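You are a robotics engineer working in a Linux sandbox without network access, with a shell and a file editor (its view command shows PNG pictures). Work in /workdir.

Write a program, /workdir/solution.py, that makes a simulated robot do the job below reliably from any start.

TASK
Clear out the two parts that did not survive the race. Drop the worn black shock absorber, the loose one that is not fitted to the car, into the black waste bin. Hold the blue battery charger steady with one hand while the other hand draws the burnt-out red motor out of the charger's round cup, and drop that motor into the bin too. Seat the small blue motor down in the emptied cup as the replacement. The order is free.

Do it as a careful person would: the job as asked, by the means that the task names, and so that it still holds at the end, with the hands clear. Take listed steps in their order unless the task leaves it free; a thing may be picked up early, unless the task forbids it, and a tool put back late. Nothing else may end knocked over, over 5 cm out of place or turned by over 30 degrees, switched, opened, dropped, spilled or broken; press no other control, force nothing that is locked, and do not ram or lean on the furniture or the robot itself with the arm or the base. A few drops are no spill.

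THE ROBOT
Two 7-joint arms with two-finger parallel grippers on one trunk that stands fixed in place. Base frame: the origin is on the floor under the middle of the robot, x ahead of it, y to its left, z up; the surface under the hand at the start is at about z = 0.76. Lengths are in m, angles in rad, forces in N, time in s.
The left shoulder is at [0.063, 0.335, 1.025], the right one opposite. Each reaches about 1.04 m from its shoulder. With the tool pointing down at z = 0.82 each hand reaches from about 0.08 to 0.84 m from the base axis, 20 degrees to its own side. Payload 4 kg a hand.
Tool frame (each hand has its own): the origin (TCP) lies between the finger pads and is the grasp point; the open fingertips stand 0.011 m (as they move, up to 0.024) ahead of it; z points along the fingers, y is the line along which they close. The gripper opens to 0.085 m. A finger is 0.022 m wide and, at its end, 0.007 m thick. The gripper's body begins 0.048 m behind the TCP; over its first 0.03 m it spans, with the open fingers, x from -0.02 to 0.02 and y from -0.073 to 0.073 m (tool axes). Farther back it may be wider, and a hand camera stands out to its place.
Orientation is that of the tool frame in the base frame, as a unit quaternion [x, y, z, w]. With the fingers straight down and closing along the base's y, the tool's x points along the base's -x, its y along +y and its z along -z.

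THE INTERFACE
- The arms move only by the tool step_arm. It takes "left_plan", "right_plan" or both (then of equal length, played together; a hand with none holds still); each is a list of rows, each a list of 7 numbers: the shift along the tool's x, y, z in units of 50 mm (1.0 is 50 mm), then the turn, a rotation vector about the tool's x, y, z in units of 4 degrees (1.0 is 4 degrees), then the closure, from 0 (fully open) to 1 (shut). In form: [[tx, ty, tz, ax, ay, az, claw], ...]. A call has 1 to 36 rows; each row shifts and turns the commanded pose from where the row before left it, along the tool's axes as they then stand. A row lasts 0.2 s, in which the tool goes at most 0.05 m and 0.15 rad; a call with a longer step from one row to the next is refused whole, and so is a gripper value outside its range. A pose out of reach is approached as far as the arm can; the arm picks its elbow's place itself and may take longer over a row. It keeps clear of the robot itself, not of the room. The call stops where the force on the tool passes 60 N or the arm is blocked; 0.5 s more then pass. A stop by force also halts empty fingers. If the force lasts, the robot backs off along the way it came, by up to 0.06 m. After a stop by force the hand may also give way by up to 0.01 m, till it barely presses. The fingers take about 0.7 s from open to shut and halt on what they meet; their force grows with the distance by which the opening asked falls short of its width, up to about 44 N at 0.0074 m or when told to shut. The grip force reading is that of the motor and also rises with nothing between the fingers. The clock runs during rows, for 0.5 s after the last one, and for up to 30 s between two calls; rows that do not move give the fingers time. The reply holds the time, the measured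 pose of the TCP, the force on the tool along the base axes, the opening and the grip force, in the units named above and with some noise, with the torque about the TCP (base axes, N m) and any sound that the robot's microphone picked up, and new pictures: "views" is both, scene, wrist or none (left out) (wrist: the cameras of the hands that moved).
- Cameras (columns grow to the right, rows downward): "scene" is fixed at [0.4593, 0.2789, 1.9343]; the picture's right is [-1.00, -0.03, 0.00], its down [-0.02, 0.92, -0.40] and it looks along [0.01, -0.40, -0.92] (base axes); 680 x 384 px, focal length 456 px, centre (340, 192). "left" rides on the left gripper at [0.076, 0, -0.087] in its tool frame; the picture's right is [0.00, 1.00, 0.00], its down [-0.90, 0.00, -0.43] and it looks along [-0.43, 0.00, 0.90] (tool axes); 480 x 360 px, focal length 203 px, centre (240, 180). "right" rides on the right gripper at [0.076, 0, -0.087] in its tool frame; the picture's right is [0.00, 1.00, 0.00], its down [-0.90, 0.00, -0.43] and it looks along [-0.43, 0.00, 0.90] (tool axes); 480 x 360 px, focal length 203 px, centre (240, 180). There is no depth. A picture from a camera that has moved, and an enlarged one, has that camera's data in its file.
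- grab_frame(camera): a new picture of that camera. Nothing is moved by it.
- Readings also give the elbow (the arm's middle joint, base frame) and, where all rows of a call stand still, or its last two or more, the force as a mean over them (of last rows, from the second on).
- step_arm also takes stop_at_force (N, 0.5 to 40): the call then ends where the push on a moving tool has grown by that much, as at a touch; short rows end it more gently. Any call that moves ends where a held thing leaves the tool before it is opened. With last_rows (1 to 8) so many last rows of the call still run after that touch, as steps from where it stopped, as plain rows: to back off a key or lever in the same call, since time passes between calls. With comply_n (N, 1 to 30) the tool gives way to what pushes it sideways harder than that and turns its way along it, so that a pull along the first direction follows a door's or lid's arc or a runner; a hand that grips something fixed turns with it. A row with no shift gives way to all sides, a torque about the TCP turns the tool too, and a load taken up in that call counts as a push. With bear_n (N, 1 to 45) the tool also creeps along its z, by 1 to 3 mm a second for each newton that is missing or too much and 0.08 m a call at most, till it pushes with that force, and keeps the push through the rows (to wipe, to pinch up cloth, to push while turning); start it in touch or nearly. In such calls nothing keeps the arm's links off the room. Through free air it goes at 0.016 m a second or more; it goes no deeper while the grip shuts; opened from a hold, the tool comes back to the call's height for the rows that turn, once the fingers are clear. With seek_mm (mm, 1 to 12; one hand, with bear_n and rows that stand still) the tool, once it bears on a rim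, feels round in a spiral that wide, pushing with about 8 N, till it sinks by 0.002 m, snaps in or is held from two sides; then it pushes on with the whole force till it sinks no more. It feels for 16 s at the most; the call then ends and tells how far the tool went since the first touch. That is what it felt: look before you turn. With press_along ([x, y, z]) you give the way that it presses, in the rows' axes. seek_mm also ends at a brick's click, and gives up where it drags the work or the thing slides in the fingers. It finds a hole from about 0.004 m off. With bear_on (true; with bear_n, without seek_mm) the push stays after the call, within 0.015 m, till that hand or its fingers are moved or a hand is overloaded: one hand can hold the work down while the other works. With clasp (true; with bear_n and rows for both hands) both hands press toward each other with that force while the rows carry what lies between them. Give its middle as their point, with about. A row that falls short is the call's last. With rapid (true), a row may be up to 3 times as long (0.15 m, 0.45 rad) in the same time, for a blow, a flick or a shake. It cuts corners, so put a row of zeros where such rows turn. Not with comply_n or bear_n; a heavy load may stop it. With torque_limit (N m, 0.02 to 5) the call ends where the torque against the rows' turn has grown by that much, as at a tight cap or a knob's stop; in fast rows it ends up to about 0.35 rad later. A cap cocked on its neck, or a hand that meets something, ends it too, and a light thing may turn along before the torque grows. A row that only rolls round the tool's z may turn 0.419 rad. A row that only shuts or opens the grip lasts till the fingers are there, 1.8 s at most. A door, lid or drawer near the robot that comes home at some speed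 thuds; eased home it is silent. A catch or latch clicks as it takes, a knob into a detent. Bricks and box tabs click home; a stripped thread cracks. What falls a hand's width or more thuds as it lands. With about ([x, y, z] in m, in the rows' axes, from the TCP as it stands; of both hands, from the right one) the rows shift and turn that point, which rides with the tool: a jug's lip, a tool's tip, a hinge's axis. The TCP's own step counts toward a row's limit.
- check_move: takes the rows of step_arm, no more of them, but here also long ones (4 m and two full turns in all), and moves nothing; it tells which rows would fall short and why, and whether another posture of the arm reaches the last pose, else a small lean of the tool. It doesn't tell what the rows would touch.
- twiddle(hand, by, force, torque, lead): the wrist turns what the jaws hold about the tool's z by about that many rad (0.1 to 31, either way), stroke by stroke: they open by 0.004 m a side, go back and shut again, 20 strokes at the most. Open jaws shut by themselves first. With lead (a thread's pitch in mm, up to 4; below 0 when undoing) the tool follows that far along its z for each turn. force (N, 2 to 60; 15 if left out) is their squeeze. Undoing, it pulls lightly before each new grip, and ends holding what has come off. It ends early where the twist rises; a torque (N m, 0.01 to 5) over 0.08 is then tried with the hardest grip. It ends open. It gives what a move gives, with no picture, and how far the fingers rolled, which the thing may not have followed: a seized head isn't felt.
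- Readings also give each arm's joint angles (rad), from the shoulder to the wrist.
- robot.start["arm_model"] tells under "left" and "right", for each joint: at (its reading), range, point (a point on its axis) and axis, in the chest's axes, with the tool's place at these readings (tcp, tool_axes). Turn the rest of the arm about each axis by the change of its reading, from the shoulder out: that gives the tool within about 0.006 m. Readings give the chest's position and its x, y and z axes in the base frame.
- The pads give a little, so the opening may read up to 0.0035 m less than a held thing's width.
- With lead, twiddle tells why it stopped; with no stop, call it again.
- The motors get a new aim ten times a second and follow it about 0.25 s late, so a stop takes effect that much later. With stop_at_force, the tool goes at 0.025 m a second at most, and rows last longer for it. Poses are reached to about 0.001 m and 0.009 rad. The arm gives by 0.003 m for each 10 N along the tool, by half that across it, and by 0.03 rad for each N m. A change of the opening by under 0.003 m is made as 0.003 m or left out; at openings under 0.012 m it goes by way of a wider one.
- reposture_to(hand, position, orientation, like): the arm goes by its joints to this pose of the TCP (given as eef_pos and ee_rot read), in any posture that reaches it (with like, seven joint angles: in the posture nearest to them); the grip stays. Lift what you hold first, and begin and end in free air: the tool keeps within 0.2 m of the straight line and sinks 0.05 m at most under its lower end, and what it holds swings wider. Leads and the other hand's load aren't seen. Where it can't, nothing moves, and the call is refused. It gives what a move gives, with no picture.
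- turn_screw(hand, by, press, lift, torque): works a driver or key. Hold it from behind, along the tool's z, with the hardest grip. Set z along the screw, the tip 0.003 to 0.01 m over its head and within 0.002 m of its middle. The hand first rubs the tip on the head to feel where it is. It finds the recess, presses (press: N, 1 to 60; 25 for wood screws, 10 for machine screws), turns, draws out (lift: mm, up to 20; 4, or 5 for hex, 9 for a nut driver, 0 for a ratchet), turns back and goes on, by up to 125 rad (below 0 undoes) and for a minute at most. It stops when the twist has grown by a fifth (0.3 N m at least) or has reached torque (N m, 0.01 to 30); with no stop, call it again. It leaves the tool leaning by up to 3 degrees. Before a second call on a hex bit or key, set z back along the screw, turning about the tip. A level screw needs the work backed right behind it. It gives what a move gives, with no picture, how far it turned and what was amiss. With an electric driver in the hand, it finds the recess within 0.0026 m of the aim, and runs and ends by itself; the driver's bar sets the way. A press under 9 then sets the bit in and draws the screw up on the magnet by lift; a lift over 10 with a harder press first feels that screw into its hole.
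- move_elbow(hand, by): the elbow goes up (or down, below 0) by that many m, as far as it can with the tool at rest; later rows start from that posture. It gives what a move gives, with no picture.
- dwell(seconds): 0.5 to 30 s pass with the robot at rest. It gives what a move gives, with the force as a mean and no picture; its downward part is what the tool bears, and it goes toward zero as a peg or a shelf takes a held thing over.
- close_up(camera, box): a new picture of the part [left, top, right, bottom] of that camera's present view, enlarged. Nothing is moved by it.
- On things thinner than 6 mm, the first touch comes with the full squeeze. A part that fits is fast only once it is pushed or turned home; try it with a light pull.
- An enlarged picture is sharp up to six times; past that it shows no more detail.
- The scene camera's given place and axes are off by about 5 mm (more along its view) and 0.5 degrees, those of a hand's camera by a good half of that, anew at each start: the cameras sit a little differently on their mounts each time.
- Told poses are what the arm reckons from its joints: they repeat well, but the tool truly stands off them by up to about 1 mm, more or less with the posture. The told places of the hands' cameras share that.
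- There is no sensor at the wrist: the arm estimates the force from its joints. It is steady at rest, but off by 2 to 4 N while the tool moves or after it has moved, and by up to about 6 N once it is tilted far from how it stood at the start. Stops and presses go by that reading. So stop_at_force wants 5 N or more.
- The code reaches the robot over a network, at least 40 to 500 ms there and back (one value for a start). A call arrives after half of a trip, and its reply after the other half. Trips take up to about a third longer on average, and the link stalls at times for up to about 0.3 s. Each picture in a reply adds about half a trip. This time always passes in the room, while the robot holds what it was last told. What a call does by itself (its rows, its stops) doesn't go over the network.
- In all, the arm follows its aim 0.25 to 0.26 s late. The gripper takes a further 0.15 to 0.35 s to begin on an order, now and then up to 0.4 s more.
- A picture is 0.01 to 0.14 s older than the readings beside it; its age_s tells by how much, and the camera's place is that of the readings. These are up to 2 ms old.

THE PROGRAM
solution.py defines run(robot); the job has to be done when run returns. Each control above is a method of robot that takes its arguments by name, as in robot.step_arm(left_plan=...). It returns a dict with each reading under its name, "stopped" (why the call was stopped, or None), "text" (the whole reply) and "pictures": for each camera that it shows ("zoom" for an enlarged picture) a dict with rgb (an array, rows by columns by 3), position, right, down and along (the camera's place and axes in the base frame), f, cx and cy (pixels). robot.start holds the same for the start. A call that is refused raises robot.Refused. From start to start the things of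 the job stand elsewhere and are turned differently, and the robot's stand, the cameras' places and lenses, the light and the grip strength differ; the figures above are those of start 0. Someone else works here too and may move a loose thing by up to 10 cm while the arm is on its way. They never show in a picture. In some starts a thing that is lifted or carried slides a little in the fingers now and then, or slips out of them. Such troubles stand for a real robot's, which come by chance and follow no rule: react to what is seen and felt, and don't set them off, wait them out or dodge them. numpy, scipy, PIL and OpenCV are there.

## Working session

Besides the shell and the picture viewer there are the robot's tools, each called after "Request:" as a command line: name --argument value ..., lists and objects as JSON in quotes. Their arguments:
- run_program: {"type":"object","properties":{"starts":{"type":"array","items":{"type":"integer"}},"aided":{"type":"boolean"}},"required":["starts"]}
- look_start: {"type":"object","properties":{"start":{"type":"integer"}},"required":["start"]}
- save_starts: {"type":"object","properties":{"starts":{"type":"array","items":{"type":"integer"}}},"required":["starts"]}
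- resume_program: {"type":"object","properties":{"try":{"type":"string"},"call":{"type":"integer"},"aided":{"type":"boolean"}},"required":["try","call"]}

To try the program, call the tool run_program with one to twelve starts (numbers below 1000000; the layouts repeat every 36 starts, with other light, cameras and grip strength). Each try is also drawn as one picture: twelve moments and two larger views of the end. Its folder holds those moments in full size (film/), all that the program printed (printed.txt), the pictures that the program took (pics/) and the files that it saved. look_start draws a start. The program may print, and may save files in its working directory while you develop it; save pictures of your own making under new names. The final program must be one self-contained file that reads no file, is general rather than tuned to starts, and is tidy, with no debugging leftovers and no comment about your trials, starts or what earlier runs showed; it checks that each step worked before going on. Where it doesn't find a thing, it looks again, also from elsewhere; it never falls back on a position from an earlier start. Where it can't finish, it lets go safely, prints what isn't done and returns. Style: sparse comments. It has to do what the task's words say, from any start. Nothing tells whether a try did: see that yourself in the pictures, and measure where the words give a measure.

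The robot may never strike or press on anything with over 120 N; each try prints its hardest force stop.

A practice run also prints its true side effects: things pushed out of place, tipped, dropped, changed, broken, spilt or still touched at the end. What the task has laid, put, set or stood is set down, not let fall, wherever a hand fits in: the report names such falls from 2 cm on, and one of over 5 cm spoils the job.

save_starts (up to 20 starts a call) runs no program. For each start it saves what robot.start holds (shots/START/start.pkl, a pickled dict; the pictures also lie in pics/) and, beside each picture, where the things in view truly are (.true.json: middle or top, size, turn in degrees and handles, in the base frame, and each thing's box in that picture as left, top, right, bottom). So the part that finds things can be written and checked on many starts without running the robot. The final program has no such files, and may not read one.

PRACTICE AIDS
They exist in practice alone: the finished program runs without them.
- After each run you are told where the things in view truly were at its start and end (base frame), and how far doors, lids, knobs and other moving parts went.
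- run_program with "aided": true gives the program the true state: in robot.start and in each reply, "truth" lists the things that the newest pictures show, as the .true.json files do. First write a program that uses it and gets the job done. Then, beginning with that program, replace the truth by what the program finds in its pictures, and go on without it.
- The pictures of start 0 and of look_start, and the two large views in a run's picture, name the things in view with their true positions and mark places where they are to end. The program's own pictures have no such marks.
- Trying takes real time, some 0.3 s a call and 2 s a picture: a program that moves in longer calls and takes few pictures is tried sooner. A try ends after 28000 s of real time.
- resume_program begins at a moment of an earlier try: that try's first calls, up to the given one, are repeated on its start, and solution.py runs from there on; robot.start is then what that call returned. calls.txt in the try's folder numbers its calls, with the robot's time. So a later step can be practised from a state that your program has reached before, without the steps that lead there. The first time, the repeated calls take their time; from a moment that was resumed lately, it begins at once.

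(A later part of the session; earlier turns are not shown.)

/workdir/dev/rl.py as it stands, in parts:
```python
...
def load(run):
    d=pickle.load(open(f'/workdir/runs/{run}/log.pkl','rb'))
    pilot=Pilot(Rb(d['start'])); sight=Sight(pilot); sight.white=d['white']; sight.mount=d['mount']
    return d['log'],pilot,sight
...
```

```bash
cd /workdir; cat dev/p3b_sight.py
```

```text
class Sight:
    """Keeps track of where the things are."""

    SURE = {"bin": 0.45, "charger": 0.24, "red": 0.45, "blue": 0.45, "shock": 0.42}
    CELLS = np.dstack(np.meshgrid(np.arange(0.1, 1.15, 0.004), np.arange(-0.8, 0.8, 0.004), [0.0]))

    def __init__(self, pilot):
        self.pilot, self.known = pilot, {}
        self.lost = {"shock": None, "blue": None}  # things to be found, and where they last were
        self.glimpsed = set()  # things seen only in passing
        self.white, self.mount = {}, {}
        self.dark = np.zeros((2, *self.CELLS.shape[:2]), bool)
        self.lumps, self.cords = np.empty((2, 0, 3))

    def solids(self, without=()):
        solids = [solid for name, pose in self.known.items() if name not in without for solid in SOLIDS[name](pose)]
        return solids + [post(lump, 0.02, 0.825) for lump in self.lumps]

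    def cords_near(self, point, reach):
        return [post(cord, 0.003, cord[2] + 0.01) for cord in self.cords if np.linalg.norm(cord - point) < reach]

    def ground(self, point):
        if "charger" in self.known and within(DECK, local(self.known["charger"], point)):
            return DECK_Z
        xy = local(board_of(self.known["bench"]), point)
        return BOARD_Z if within(BOARD, xy) else PLATE_Z if within(PLATE, xy) else TABLE_Z

    def cup(self):
        return np.r_[placed(self.known["charger"], CUP), CUP_FLOOR_Z]

    def in_cup(self, name):
        if name not in self.known or "charger" not in self.known:
            return False
        off = self.known[name][0] - self.cup()
        return self.known[name][1][2, 2] > 0.98 and abs(off[2]) < 0.008 and np.hypot(*off[:2]) < 0.009

    def in_bin(self, point, margin):
        return np.linalg.norm((point - self.known["bin"][0])[..., :2], axis=-1) < BIN_RADIUS - margin

    def board_edge(self):
        """If the shock absorber lies too close along the pit board for a finger: the way out from that edge,
        and the shift along it that gets it past the board's free corner."""
        (middle, rotation), board = self.known["shock"], board_of(self.known["bench"])
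        xy = local(board, middle)
        off = np.abs(xy) - BOARD[1::2]
        k = np.argmax(off)
        out, sense = board[1][:, k] * np.sign(xy[k]), -1 if k else 1
        if middle[2] > BOARD_Z + 0.003 or off[k] > 0.026 or abs(out @ rotation[:, 2]) > 0.5:
            return None
        return out, board[1][:, 1 - k] * (sense * (BOARD[1::2][1 - k] + 0.037) - xy[1 - k])

    def note(self, name, pose):
        riders = [motor for motor in ("red", "blue") if name == "charger" and self.in_cup(motor)]
        self.known[name] = pose
        self.lost.pop(name, None)
        self.glimpsed.discard(name)
        for motor in riders:
            self.known[motor] = upright(*self.cup())

    def view(self, camera, picture, load=True):
        pilot = self.pilot
        bodies = [pilot.arms[h].body(pilot.joints(h), pilot.balls(h) if load else hand_balls(pilot.width(h))) for h in HANDS]
        if camera in self.mount:
            picture = {**picture, "position": picture["position"] + pilot.pose(camera)[1] @ self.mount[camera]}
        view = View(picture, self.white.get(camera), np.vstack([body[0][0] for body in bodies]),
                    np.concatenate([body[1] for body in bodies]) * 1.1 + 0.001)
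        self.white[camera] = view.white
        return view

    def look(self, camera):
        picture = self.pilot.call("grab_frame", camera=camera)["pictures"][camera]
        if camera in HANDS and camera not in self.mount:
            self.mount[camera] = mount_error(self.view(camera, picture), self.pilot.pose(camera), self.pilot.width(camera))
        view, bench = self.view(camera, picture), self.known.get("bench")
        if bench:
            self.known["bench"] = bench[0] + view.bench_error(bench), bench[1]
        return view

    def zoom(self, camera, view, name, pose, load=True):
        """An enlarged view of the thing."""
        pixels = np.clip(np.vstack([outline[2] for outline in view.outlines(name, pose)]), 0, view.size)
        share = np.clip(np.max((np.ptp(pixels, axis=0) * 1.1 + 30) / view.size), 0.25, 1)
        corner = np.clip((pixels.min(0) + pixels.max(0) - share * view.size) / 2, 0, (1 - share) * view.size)
        frame = [int(v) for v in (*corner, *(corner + share * view.size))]
        return self.view(camera, self.pilot.call("close_up", camera=camera, box=frame)["pictures"]["zoom"], load)

    def orient(self):
        """Finds the bench, the bin and the charger, with the wrists turned anew for each further look."""
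        pilot, views = self.pilot, []
        for roll in (0, 1.2, -2.4):
            for hand in HANDS if roll else ():
                pilot.glide(hand, [(pilot.aim[hand][0], pilot.aim[hand][1] @ turn(UP, roll))])
            views += [self.look(camera) for camera in ("scene", *HANDS)]
            (best, rough), (second, _) = overlay(views, "bench", TABLE_Z, 0.77, 0.01, np.radians(np.arange(0, 360, 5)), 2)
            yaws = yaw_of(rough) + np.radians(np.arange(-3, 4))
            self.known["bench"] = overlay(views, "bench", TABLE_Z, 0.77, 0.004, yaws, 1)[0][1]
            for name in ("bin", "charger"):
                score, pose = self.candidates(views, name)[0]
                if score > self.SURE[name]:
                    self.known[name] = pose
            if best > 1.1 * second and len(self.known) == 3:
                break
        if best <= 1.1 * second or "bin" not in self.known:
            raise Trouble("the bench and the bin cannot be made out")
        for view in views:
            self.note_clutter(view)

    def may_lie(self, view, point):
        """Whether the view could show a loose thing here, rather than something of like colour on the bench."""
        xy, tall = local(self.known["bench"], point), [box(self.known["bench"], *part) for part in FIXTURES + CALIPER]
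        line = point + UP * 0.01 + unit(view.eye - point) * np.arange(0.01, 0.25, 0.015)[:, None]
        return within(TABLE, xy, 0.02) and distance_to(tall, line).min() > -0.008

    def candidates(self, views, name):
        """Likenesses and poses of the thing in the pictures, the best first."""
        if name == "bin":
            poses = overlay(views, name, TABLE_Z, 0.98, 0.01, np.zeros(1))
            return best_first(polish(views, name, pose, 0.02) for _, pose in poses)
        if name == "charger":
            poses = overlay(views, name, DECK_Z, DECK_Z, 0.005, np.radians(np.arange(0, 360, 10)), 4)
            return best_first(polish(views, name, pose, 0.008, 0.1) for _, pose in poses)
        found = []
        for view in views:
            for pixel in view.blobs(LOOKS[name][0][0], BOARD_Z):
                levels = [level for level in (TABLE_Z, BOARD_Z, DECK_Z) if self.may_lie(view, view.on_level(pixel, level + 0.01))]
                poses = [(view.on_level(pixel, level + height) - r @ middle_of(name), r)
                         for level in levels for r, height in rests(name, level)
                         if abs(self.ground(view.on_level(pixel, level + height)) - level) < 0.007]
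                poses = best_first((likeness([view], name, pose), pose) for pose in poses)
                if poses and poses[0][0] > -0.15:
                    poses = best_first(polish([view], name, pose, 0.003, 0.15, (1,)) for _, pose in poses[:12])
                    found.append(best_first(polish([view], name, pose, 0.002, 0.08) for _, pose in poses[:3])[0])
        return best_first(found)

    def settle(self, view, name, pose):
        """Fits the thing to the picture's edges, and then to the surface that it stands or lies on."""
        if name == "charger":
            base, rotation = view.fit(name, pose, [0.01, 0.01, 0.0015, 0, 0, 0.05])
            return np.r_[base[:2], DECK_Z], rotation
        free = view.fit(name, pose, [0.01, 0.01, 0.008, 0.15, 0.15, 0.15])
        middle, axis = free[0] + free[1] @ middle_of(name), free[1][:, 2]
        if axis[2] > 0.975:
            rotation, height, swing = np.eye(3), middle_of(name)[2], 0
        elif abs(axis[2]) < (0.35 if name == "shock" else 0.2):
            rotation, height, swing = pointing(unit(axis * [1, 1, 0])), SHOCK_RADIUS if name == "shock" else MOTOR_RADIUS, 0.1
        else:
            return free
        length = np.outer((-0.018, 0, 0.018), rotation[:, 2])
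        around = middle + 0.005 * heading(np.arange(8) * np.pi / 4)
        levels = np.array([max(map(self.ground, place + length)) for place in around])
        misses = middle[2] + 0.002 - height - levels
        if np.abs(misses).min() > (0.006 + 0.02 * np.linalg.norm(view.eye - middle) if swing else 0.025):
            return free
        middle = view.on_level(view.project(middle), levels[np.argmin(np.abs(misses))] + height)
        return view.fit(name, (middle - rotation @ middle_of(name), rotation), [0.005, 0.005, 0, 0, 0, swing], reach=0.003)

    def in_sight(self, view, name):
        pose = self.known[name]
        middle = pose[0] + pose[1] @ middle_of(name) * [1, 1, 0] + UP * 0.02
        line = middle + (view.eye - middle) * np.linspace(0.1, 1, 15)[:, None]
        return view.likeness(name, pose)[1] > 0.75 and distance_to(self.solids((name,)), line).min() > 0.01

    def forget(self, name):
        if name in self.known and name not in ("bin", "charger"):
            self.lost[name] = self.known.pop(name)[0]

    def detect(self, name, hand, view):
        """Looks for the thing in a hand's view, first where it was, and makes sure of it in an enlarged view."""
        def guesses():
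            if name in self.known:
                yield self.near_known(view, name)
            yield from self.candidates([view], name)[:3]

        for score, pose in guesses():
            if score > 0.5 * self.SURE[name]:
                near = self.zoom(hand, view, name, pose)
                tries = [(0, pose)] + ([] if name == "charger" else self.candidates([near], name)[:1])
                fits = [(rough, self.settle(near, name, guess)) for rough, guess in tries]
                fits = [(likeness([near], name, fit), rough, fit) for rough, fit in fits]
                score, pose = max(max(fit[:2]) for fit in fits), best_first(fits)[0][2]
            if score > self.SURE[name]:
                self.note(name, pose)
                return True
        return False

    def near_known(self, view, name):
        return polish([view], name, self.known[name], 0.004, 0.05)

    def has_moved(self, name, hand):
        view = self.look(hand)
        score, pose = self.near_known(view, name)
        return view.likeness(name, self.known[name])[1] > 0.4 and (
            score < 0.3 * self.SURE[name] or np.linalg.norm(pose[0] - self.known[name][0]) > 0.012)

    def review(self, view, but):
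        """Takes note of what else the view shows: things that have moved, and clutter."""
        for name in [name for name in ("charger", "red", "blue", "shock") if name != but]:
            gone = name in self.known and self.in_sight(view, name) and self.near_known(view, name)[0] < 0.1
            if gone:
                self.forget(name)
            if gone or name in self.lost:
                score, pose = next(iter(self.candidates([view], name)), (0, None))
                if score > self.SURE[name]:
                    self.note(name, pose)
                    self.glimpsed.add(name)
        self.note_clutter(view)

    def note_clutter(self, view):
        """Maps dark things on the open bench: thick ones like the charger's plug, and thin ones like its cord."""
        bench, close = self.known["bench"], view.eye[2] < TABLE_Z + 0.48
        solids = [solid for name, pose in self.known.items() if name != "bench" for solid in SOLIDS[name](pose)]
        solids += [box(bench, *fixture[:4], max(fixture[4], 0.81)) for fixture in FIXTURES]
        free = cv2.erode(view.free, np.ones((9, 9)), borderValue=0)
        free[int(0.62 * len(free)):] *= view.eye[2] > 1.6
        open_bench = within(TABLE, local(bench, self.CELLS), -0.02) & ~within(PLATE, local(board_of(bench), self.CELLS), 0.025)
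        found = []
        for dark, level, size, usable in zip(self.dark, (0.795, 0.768), (7, 1), (True, close)):
            points = self.CELLS + UP * level
            pixels = view.project(points)
            now = sample(view.colour.max(2), pixels) < np.where(dark, 0.58, 0.48)
            news = usable & open_bench & (now != dark) & (sample(free, pixels) > 0.9) & (unit(view.eye - points)[..., 2] > 0.72)
            feet = view.eye + (points[news] - view.eye) * (view.eye[2] - TABLE_Z) / (view.eye[2] - level)
            lines = feet[:, None] + (view.eye - feet)[:, None] * np.linspace(0, 1, 20)[:, None] ** 2
            news[news] = distance_to(solids, lines).min(1) > 0.008
            dark[news] = now[news]
            spots = points[cv2.erode(np.uint8(dark), cv2.getStructuringElement(cv2.MORPH_ELLIPSE, (size, size))) > 0]
            spots = spots[np.unique(spots // 0.012, axis=0, return_index=True)[1]]
            found.append(spots[distance_to(solids, spots) > 0.015])
        xy = local(board_of(bench), found[1])
        self.lumps = found[0][distance_to([box(bench, *FIXTURES[0])], found[0]) > 0.09]  # the cabinet's shade is as dark
        self.cords = found[1][within(BOARD, xy, -0.007) | ~within(BOARD, xy, 0.007)]

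    def inspect(self, name, hand):
        """Looks at the thing from where the hand is, and searches for it if it is not to be seen from there."""
        view = self.look(hand)
        if self.detect(name, hand, view):
            self.review(view, name)
        else:
            self.search(name)

    def search(self, name):
        """Looks over the bench from above, place by place, till the thing is seen."""
        self.forget(name)
        bench = self.known["bench"]
        places = placed(bench, [(-0.05, -0.05), (0.0, 0.1), (-0.3, 0.0), (-0.55, 0.05), (-0.3, 0.33), (-0.55, 0.35),
                                (-0.18, -0.3), (-0.42, -0.25), (-0.62, -0.2), (-0.5, -0.5), (-0.15, -0.52)])
        hints, last = [], self.known[name][0] if name in self.known else self.lost.get(name)
        if last is not None:
            places = places[np.argsort(np.linalg.norm(places - last[:2], axis=1))]
            hints = [pose[0][:2] for score, pose in self.candidates([self.look("scene")], name)[:1] if score > 0.25]
            hints.append(last[:2])
        for place in (*hints, *places):
            hand = self.look_down_on(np.r_[place, BOARD_Z + 0.02])
            if hand:
                view = self.look(hand)
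                if self.detect(name, hand, view):
                    self.review(view, name)
                    return
                self.note_clutter(view)
        raise Missing(f"the {NAMES[name]} is nowhere to be seen")

    def need(self, name):
        if name not in self.known:
            self.search(name)

    def look_down_on(self, point):
        """Brings a free hand's camera over the point, and tells which; None if neither gets there."""
        pilot, solids, found = self.pilot, self.solids(), []
        azimuth, tilt, roll, distance = grid(np.radians(np.arange(0, 360, 30)), np.radians([0, 15, 30, 45, 60]),
                                             np.radians(np.arange(0, 360, 45)), [0.27, 0.35, 0.43])
        rotation = leaning(azimuth, tilt, roll)
        line = rotation @ unit(np.array([-0.2, 0, 1]))
        eye = point - line * distance[:, None]
        clear = distance_to(solids, point + (eye - point)[:, None] * np.linspace(0.3, 1, 8)[:, None]).min(1)
        merit = -5 * line[:, 2] - 5 * distance + 25 * np.minimum(clear, 0.04)
        for hand in [h for h in HANDS if h != pilot.busy and not len(pilot.load[h])]:
            q, index = pilot.arms[hand].postures(eye - rotation @ CAMERA, rotation, (0.0,))
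            if len(q):
                good = (pilot.arms[hand].slack(q) > 0.2) & (pilot.clearance(hand, q, solids) > 0.03) & (clear[index] > 0)
                score = merit[index] - 0.3 * np.linalg.norm(q - pilot.joints(hand), axis=1)
                found += [(score[k], hand, q[k]) for k in np.flatnonzero(good)]
        for _, hand, q in best_first(found)[:30:10]:
            try:
                if pilot.claw[hand] < 1:
                    pilot.grip(hand, 0)
                pilot.travel(hand, q, solids)
            except NoWay:
                continue
            return hand
        return None

    def follow_charger(self):
        """Follows the charger in the scene camera, if it has been moved."""
        view, was = self.look("scene"), self.known["charger"]
        here, _ = polish([view], "charger", was, 0.004, shares=(1,))
        score, pose = self.candidates([view], "charger")[0]
        if (view.likeness("charger", was)[1] > 0.4 and score > max(here + 0.15, 1.3 * self.SURE["charger"])
                and 0.02 < np.linalg.norm(pose[0] - was[0]) < 0.13):
            self.note("charger", pose)

    def follow_bin(self, camera):
        """Makes sure of the bin, if the camera shows its rim; the scene camera is only good for large shifts."""
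        rim = self.look(camera).rim_near(self.known["bin"][0])
        if rim is not None and (camera in HANDS or not self.in_bin(rim, BIN_RADIUS - 0.035)):
            self.note("bin", upright(*rim[:2], TABLE_Z))
        return rim is not None

    def in_hand(self, hand, name, grasp, view):
        """The held motor's pose in the tool frame, as the hand's camera sees it now."""
        p, r = self.pilot.pose(hand)
        pose = (p + r @ grasp[0], r @ grasp[1])
        near = self.zoom(hand, view, name, pose, load=False)
        fits = []
        for tilt, slide in itertools.product((None, -0.4, -0.2, 0.0, 0.2, 0.4), (0.0, 0.009, 0.018)):
            swing = turn(r[:, 1], tilt or 0.0)
            fit = near.fit(name, (p + swing @ (pose[0] - p) - UP * slide, swing @ pose[1]),
                           [0.005, 0.001, 0.005, 0, 0 if tilt is None else 0.2, 0], r)
            support = near.likeness(name, fit)[0] + 0.2 * np.log(1 + len(near.edges(name, fit, 2)[0]))
            fits.append((support + 0.1 * (tilt is None) - 3 * slide, fit))
        fit = best_first(fits)[0][1]
        return ((fit[0] - p) @ r, r.T @ fit[1]) if near.likeness(name, fit)[0] > 0.3 else grasp
```

```bash
cd /workdir; sed -n 175,215p dev/p1_model.py; cat > solution.py <<'E'
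import cv2, numpy as np, pickle
def run(robot):
    s = robot.start
    print(s["text"][:700])
    pickle.dump({k: v for k, v in robot.start.items() if k != "pictures"}, open("st.pkl", "wb"))
    a = robot.close_up(camera="scene", box=[70, 90, 300, 290])["pictures"]["zoom"]["rgb"]
    b = robot.grab_frame(camera="left")["pictures"]["left"]["rgb"]
    cv2.imwrite("wait.png", np.hstack([cv2.resize(np.ascontiguousarray(a), (800, 696)), cv2.resize(np.ascontiguousarray(b), (928, 696))])[..., ::-1])
E
```

```text
def hand_balls(width):
    """The hand as balls (x, y, z, radius, wanted clearance) in the tool frame."""
    half, tip, swing = width / 2, tip_reach(width), 0.8 * (1 - width / OPEN)
    knuckle = np.array([0.0306 + 0.0315 * np.cos(swing), -0.092 + 0.0315 * np.sin(swing)])
    joint = np.array([half + 0.024, tip - 0.052])
    finger = [(x, half + 0.004, tip - back, 0.004, 0.0) for x in (-0.007, 0.007) for back in (0.004, 0.014)]
    finger += [(x, half + 0.007, tip - 0.028, 0.008, 0.002) for x in (-0.005, 0.005)]
    finger += [(0, half + 0.011, tip - 0.046, 0.014, 0.003), (0, 0.02, -0.072, 0.025, 0.004)]
    finger += [(0, *p, 0.011, 0.004) for p in (joint, (joint + knuckle) / 2, knuckle)]
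    balls = finger + [(x, -y, z, r, c) for x, y, z, r, c in finger]
    balls += [(0, 0, z, 0.042, 0.008) for z in (-0.127, -0.165, -0.2, -0.235, -0.27)]
    balls += [(-0.04, 0, -0.102, 0.025, 0.006), (0.081, 0, -0.101, 0.022, 0.006)]
    balls += [(0.064, y, -0.156, 0.021, 0.008) for y in (-0.03, 0, 0.03)]
    return np.array(balls)


class Arm:
    """Kinematics of one arm, for many postures at once."""

    def __init__(self, model, chest, axes):
        self.at, self.limits = np.array(model["at"]), np.array(model["range"])
        self.points = np.array(model["point"]) @ axes + chest
        self.axes = unit(np.array(model["axis"]) @ axes)
        self.tcp = np.array(model["tcp"]) @ axes + chest
        self.tool = Rotation.from_matrix((np.array(model["tool_axes"]) @ axes).T).as_matrix()
        self.skew = np.cross(np.eye(3)[None], self.axes[:, None])
        self.shoulder = self.points[1]

    def forward(self, q):
        """TCP, tool axes, joint points and joint axes."""
        angle = (np.atleast_2d(q) - self.at)[..., None, None]
        spins = np.eye(3) + np.sin(angle) * self.skew + (1 - np.cos(angle)) * (self.skew @ self.skew)
        points, axes = np.empty((2, len(angle), 7, 3))
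        points[:, 0], axes[:, 0], frame = self.points[0], self.axes[0], spins[:, 0]
        for j in range(1, 7):
            points[:, j] = points[:, j - 1] + frame @ (self.points[j] - self.points[j - 1])
            axes[:, j] = frame @ self.axes[j]
            frame = frame @ spins[:, j]
        return points[:, 6] + frame @ (self.tcp - self.points[6]), frame @ self.tool, points, axes

    def inverse(self, q, position, rotation, rounds, damping=1e-5):
```

Request:
resume_program --try "054_start763619" --call 61

```text
start 763619: the program ran to its end; ended at 104 s after 2 calls; force stops 0; side effects: charger plug tipped; connector was pushed out of place; caliper was pushed out of place; charger plug was pushed out of place; caliper is still touched; charger cord is still touched; picture: runs/055_start763619/film.png
truly, at the start (base frame, m): shock absorber middle [0.884, -0.128, 0.781], turned -90.0 degrees; waste bin middle [0.369, -0.281, 0.895], turned 20.0 degrees; battery charger middle [0.6, 0.036, 0.79], turned -107.0 degrees; electric motor middle [0.563, -0.01, 0.829], turned -107.0 degrees; electric motor middle [0.857, 0.106, 0.8], turned 171.0 degrees; charger motor cup top [0.563, -0.01, 0.802], turned -107.0 degrees
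truly, at the end (base frame, m): shock absorber middle [0.882, -0.127, 0.781], turned -78.0 degrees; waste bin middle [0.368, -0.283, 0.895], turned 20.0 degrees; battery charger middle [0.6, 0.036, 0.79], turned -107.0 degrees; electric motor middle [0.358, -0.334, 0.782], turned -63.0 degrees; electric motor middle [0.857, 0.106, 0.8], turned 171.0 degrees; wire connector middle [0.881, -0.091, 0.776], turned -25.0 degrees; digital caliper middle [0.907, -0.048, 0.782], turned -133.0 degrees; o-ring middle [0.951, -0.135, 0.774], turned -90.0 degrees; tinned wire offcut middle [0.954, -0.101, 0.775], turned -90.0 degrees; small sealed box middle [0.97, -0.039, 0.786], turned -91.0 degrees; silicone wire offcut middle [0.995, -0.101, 0.775]; servo lead middle [0.865, -0.24, 0.769]; battery charger cord middle [0.756, -0.044, 0.784]; small retaining clip middle [0.763, -0.208, 0.765], turned -90.0 degrees; nut driver middle [1.011, -0.013, 0.803], turned -90.0 degrees; hex driver middle [1.027, -0.083, 0.849], turned -95.0 degrees
truly, parts that move: lower washers drawer slides from 0 (shut) to 125 (open) mm: 0 at the start, 0 to 0 on the way, 0 at the end; upper washers drawer slides from 0 (shut) to 125 (open) mm: 0 at the start, 0 to 0 on the way, 0 at the end; upper bearings drawer slides from 0 (shut) to 125 (open) mm: 0 at the start, 0 to 0 on the way, 0 at the end; lower bearings drawer slides from 0 (shut) to 125 (open) mm: 0 at the start, 0 to 0 on the way, 0 at the end; charger mode dial turns from 0 (shut) to 120 (open) degrees: 0 at the start, 0 to 0 on the way, 0 at the end; charger start key slides from 0 (shut) to 2 (open) mm: -0 at the start, -0 to -0 on the way, -0 at the end; front right car wheel turns from 0 (shut) to 360 (open) degrees: -0 at the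 start, -0 to -0 on the way, -0 at the end; front suspension arm turns from 0 (shut) to 6 (open) degrees: -0 at the start, -0 to -0 on the way, -0 at the end
t: 103.5
left_eef_pos: [0.8751, -0.1142, 0.7984]
left_ee_rot: [0.775, -0.434, 0.402, 0.224]
left_force: [0.2, 0.7, 2.6]
left_ft_torque: [0.18, 0.2, -0.09]
left_width: 0.0455
left_finger_force: 0.1
left_joint angles: [0.321, 1.471, -0.005, 0.389, -0.946, 0.698, 1.271]
left_elbow: [0.459, 0.2032, 1.0669]
right_eef_pos: [0.3697, -0.2896, 1.0996]
right_ee_rot: [0.61, 0.793, 0.0, -0.001]
right_force: [2.7, 1.9, -0.4]
right_ft_torque: [-0.25, 0.48, 0.0]
right_width: 0.0
right_finger_force: 24.4
right_joint angles: [0.333, -0.005, 0.208, 1.691, 0.0, 1.456, 1.707]
right_elbow: [0.0611, -0.3349, 1.446]
left joints allow a turn about the tool's z of: [1.745, -4.363]
chest position: [0.0001, 0.0001, 1.
```

View /workdir/runs/055_start763619/wait.png

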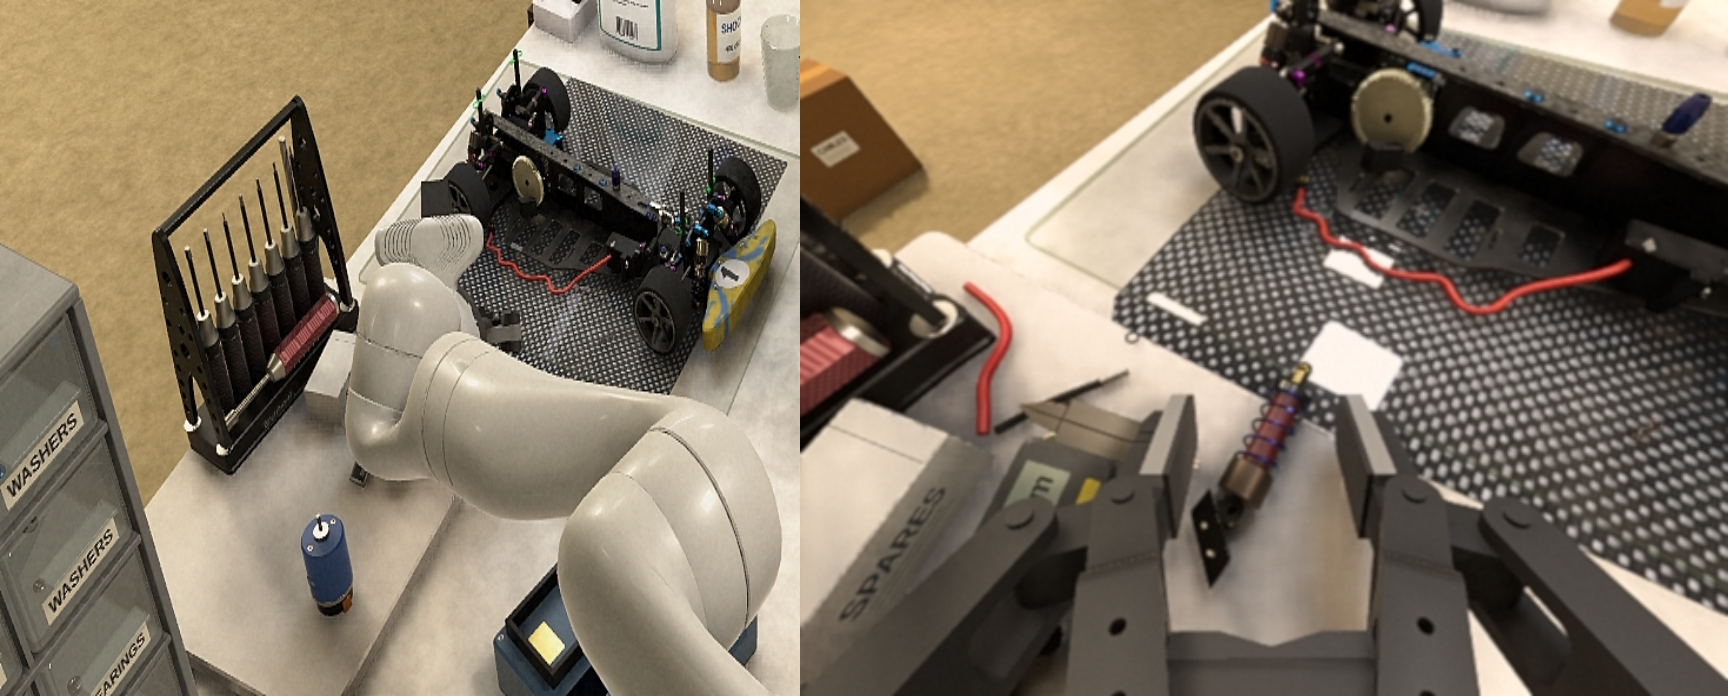

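```bash
cd /workdir; cp dev/final_052.py solution.py; python - <<'E'
from PIL import Image
d='/workdir/runs/054_start763619/pics/'
import glob
print(sorted(x.split('/')[-1] for x in glob.glob(d+'0[5-7]*.png')))
out=Image.new('RGB',(1920,1440))
for i,f in enumerate(('007_left','010_left','060_left','075_left')):
    out.paste(Image.open(d+f+'.png').convert('RGB').resize((960,720),Image.LANCZOS),(i%2*960,i//2*720))
out.save('/workdir/v/y.png')
E
```

```text
['055_right.png', '060_left.png', '062_zoom.png', '067_left.png', '068_zoom.png', '073_left.png', '075_left.png']
```

View /workdir/v/y.png

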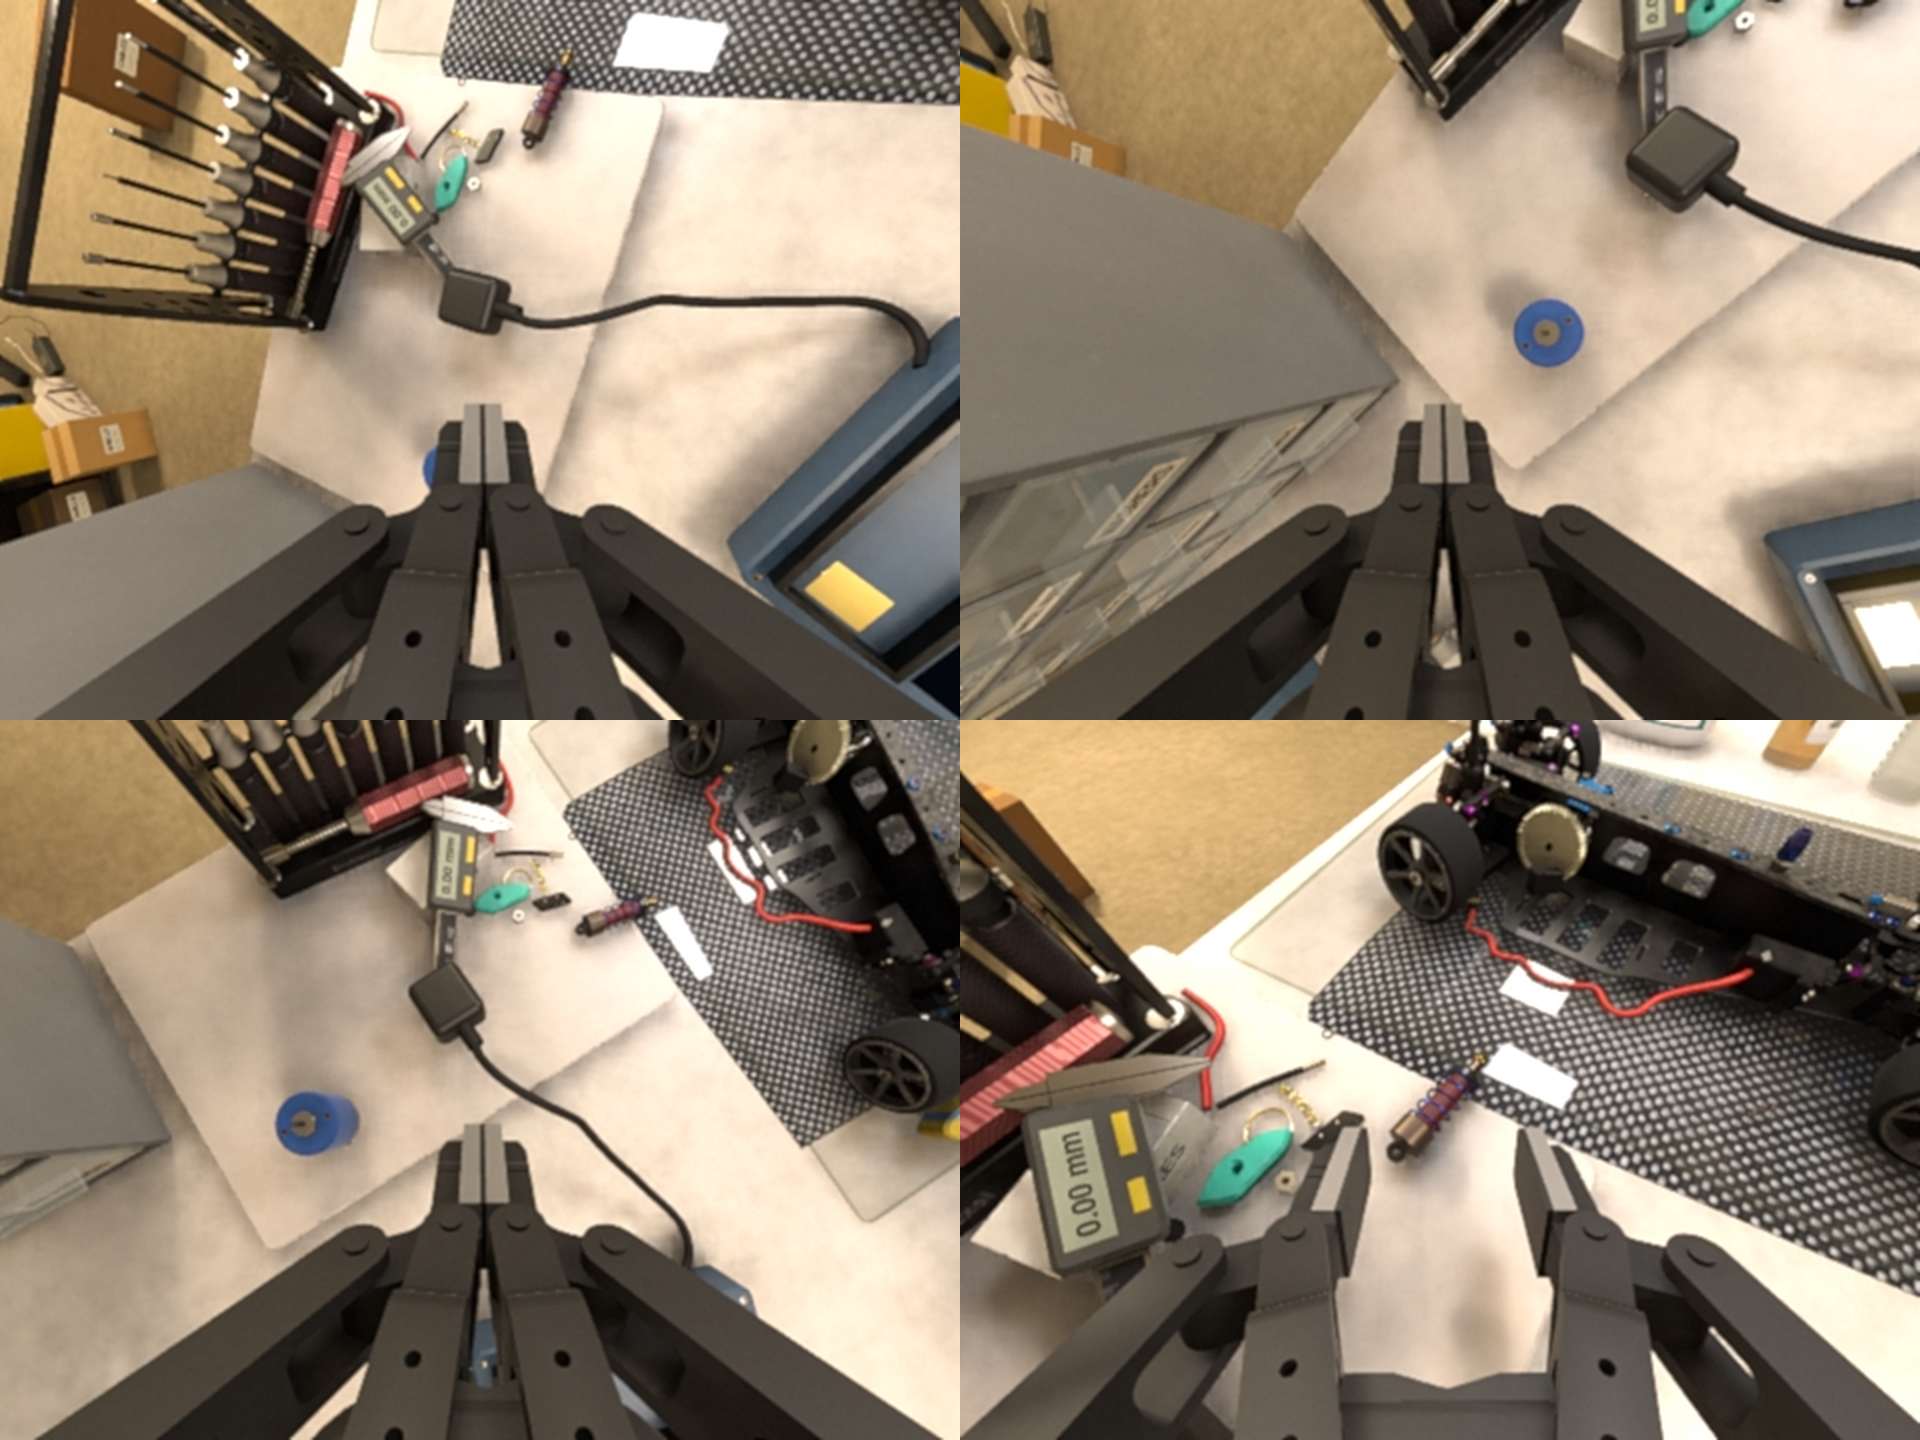

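```bash
cd /workdir; ls shots | wc -l; ls shots | tr '\n' ' ' | cut -c1-600; echo; ls shots/23 shots/23/pics; python - <<'E'
import json,glob,collections
res=collections.defaultdict(dict)
for f in glob.glob('/workdir/shots/*/pics/*.true.json'):
    s=int(f.split('/')[3])%36
    j=json.load(open(f))
    items=j if isinstance(j,list) else j.get('things',j)
    for t in items:
        n=t.get('name','')
        if any(k in n for k in ('plug','cord','caliper','shock absorber')):
            res[s][n]=(t.get('middle'),t.get('size'))
for s in sorted(res): print(s,{k:v for k,v in res[s].items()})
E
```

```text
40
0 1 10 11 12 13 14 15 16 17 18 19 2 20 21 22 23 24 25 26 27 28 29 3 30 31 32 33 34 35 36 37 38 39 4 5 6 7 8 9 

shots/23:
pics
start.pkl

shots/23/pics:
000_left.json
000_left.png
000_left.true.json
000_right.json
000_right.png
000_right.true.json
000_scene.json
000_scene.png
000_scene.true.json
0 {'shock absorber': (None, [0.061, 0.022, 0.016])}
1 {'shock absorber': (None, [0.061, 0.022, 0.016])}
2 {'shock absorber': (None, [0.061, 0.022, 0.016])}
3 {'shock absorber': (None, [0.061, 0.022, 0.016])}
4 {'shock absorber': (None, [0.061, 0.022, 0.016])}
5 {'shock absorber': (None, [0.061, 0.022, 0.016])}
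6 {'shock absorber': (None, [0.061, 0.022, 0.016])}
7 {'shock absorber': (None, [0.061, 0.022, 0.016])}
8 {'shock absorber': (None, [0.061, 0.022, 0.016])}
9 {'shock absorber': (None, [0.061, 0.022, 0.016])}
10 {'shock absorber': (None, [0.061, 0.022, 0.016])}
11 {'shock absorber': (None, [0.061, 0.022, 0.016])}
12 {'shock absorber': (None, [0.061, 0.022, 0.016])}
13 {'shock absorber': (None, [0.061, 0.022, 0.016])}
14 {'shock absorber': (None, [0.061, 0.022, 0.016])}
15 {'shock absorber': (None, [0.061, 0.022, 0.016])}
16 {'shock absorber': (None, [0.061, 0.022, 0.016])}
17 {'shock absorber': (None, [0.061, 0.022, 0.016])}
18 {'shock absorber': (None, [0.061, 0.022, 0.016])}
19 {'shock absorber': (None, [0.061, 0.022, 0.016])}
20 {'shock absorber': (None, [0.061, 0.022, 0.016])}
21 {'shock absorber': (None, [0.061, 0.022, 0.016])}
22 {'shock absorber': (None, [0.061, 0.022, 0.016])}
23 {'shock absorber': (None, [0.061, 0.022, 0.016])}
24 {'shock absorber': (None, [0.061, 0.022, 0.016])}
25 {'shock absorber': (None, [0.061, 0.022, 0.016])}
26 {'shock absorber': (None, [0.061, 0.022, 0.016]), 'charger plug': (None, [0.036, 0.04, 0.043])}
27 {'shock absorber': (None, [0.061, 0.022, 0.016])}
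28 {'shock absorber': (None, [0.061, 0.022, 0.016])}
29 {'shock absorber': (None, [0.061, 0.022, 0.016])}
30 {'shock absorber': (None, [0.061, 0.022, 0.016])}
31 {'shock absorber': (None, [0.061, 0.022, 0.016])}
32 {'shock absorber': (None, [0.061, 0.022, 0.016])}
33 {'shock absorber': (None, [0.061, 0.022, 0.016])}
34 {'shock absorber': (None, [0.061, 0.022, 0.016])}
35 {'shock absorber': (None, [0.061, 0.022, 0.016])}
```

```bash
cd /workdir; cat shots/23/pics/000_left.true.json | head -c 700; echo; cat > dev/tops.py <<'E'
import json,glob,sys,numpy as np,cv2
def bench(s):
    for f in glob.glob(f'/workdir/shots/{s}/pics/*.true.json'):
        j=json.load(open(f)); items=j if isinstance(j,list) else j.get('things',j)
        for t in items:
            if t['name']=='shock absorber':
                m=np.array(t.get('middle') or t.get('position') or t.get('pos') or t.get('at')); 
                sg=1 if m[0]>0.7 else -1
                return m[:2]+sg*np.array([0.056,0.156]),sg
if __name__=='__main__':
  tiles=[]
  for s in range(36):
    o,sg=bench(s)
    best=None
    for d in glob.glob('/workdir/runs/0[345][0-9]_start*'):
        if int(d.split('start')[1])%36!=s or d.split('/')[-1][:3] not in ('035','036','037','044','047','052','054'): continue
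        for f in sorted(glob.glob(d+'/pics/0[0-6]*.json')):
            if 'zoom' in f or 'scene' in f or 'true' in f: continue
            c=json.load(open(f)); P=np.array(c['position'])
            pts=np.array([[*(o+sg*np.array(q)),0.79] for q in ((-0.06,-0.02),(-0.2,-0.05),(-0.06,-0.15),(-0.15,0.05))])-P
            z=pts@c['along']; u=c['cx']+c['f']*(pts@c['right'])/z; v=c['cy']+c['f']*(pts@c['down'])/z
            sc=((z>0)&(u>0)&(u<480)&(v>0)&(v<220)).sum()-2*np.linalg.norm(pts[0])+ (-pts[0,2]/np.linalg.norm(pts[0]))*2
            if best is None or sc>best[0]: best=(sc,f,c)
    _,f,c=best
    im=cv2.imread(f[:-5]+'.png')
    X,Y=np.meshgrid(np.linspace(0.13,-0.35,300),np.linspace(0.22,-0.26,300),indexing='ij')
    pts=np.dstack([o[0]+sg*X,o[1]+sg*Y,0*X+0.79])-np.array(c['position'])
    z=pts@c['along']; u=c['cx']+c['f']*(pts@c['right'])/z; v=c['cy']+c['f']*(pts@c['down'])/z
    t=cv2.remap(im,u.astype('f4'),v.astype('f4'),cv2.INTER_LINEAR)
    cv2.putText(t,f'{s}',(3,18),0,0.7,(0,255,255),2); tiles.append(t)
  cv2.imwrite('/workdir/v/y.png',np.vstack([np.hstack(tiles[i:i+6]) for i in range(0,36,6)]))
E
python dev/tops.py
```

```text
{"time_s": 0.0, "things": [{"name": "shock absorber", "centre": [0.884, -0.128, 0.781], "size": [0.061, 0.022, 0.016], "yaw": -90.0, "tilt": 0, "foot_top_z": [0.773, 0.789], "box": [160, 264, 177, 270]}, {"name": "waste bin", "centre": [0.369, -0.281, 0.895], "size": [0.24, 0.24, 0.27], "yaw": 20.0, "tilt": 0, "foot_top_z": [0.76, 1.03], "box": [0, 67, 122, 219]}, {"name": "battery charger", "centre": [0.6, 0.036, 0.79], "size": [0.17, 0.15, 0.06], "yaw": -107.0, "tilt": 0, "foot_top_z": [0.76, 0.82], "box": [175, 168, 243, 229]}, {"name": "electric motor", "centre": [0.563, -0.01, 0.829], "size": [0.036, 0.036, 0.054], "yaw": -107.0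, "tilt": 0, "foot_top_z": [0.802, 0.856], "box": [180, 189Traceback (most recent call last):
  File "/workdir/dev/tops.py", line 13, in <module>
    o,sg=bench(s)
         ~~~~~^^^
  File "/workdir/dev/tops.py", line 8, in bench
    sg=1 if m[0]>0.7 else -1
            ~^^^
IndexError: too many indices for array: array is 0-dimensional, but 1 were indexed
```

```bash
cd /workdir; sed -i "s/t.get('middle') or t.get('position') or t.get('pos') or t.get('at')/t['centre']/; s/sg=1 if m\[0\]>0.7 else -1/sg=1 if t['yaw']<0 else -1/" dev/tops.py; python dev/tops.py
```

```text
(no output)
```

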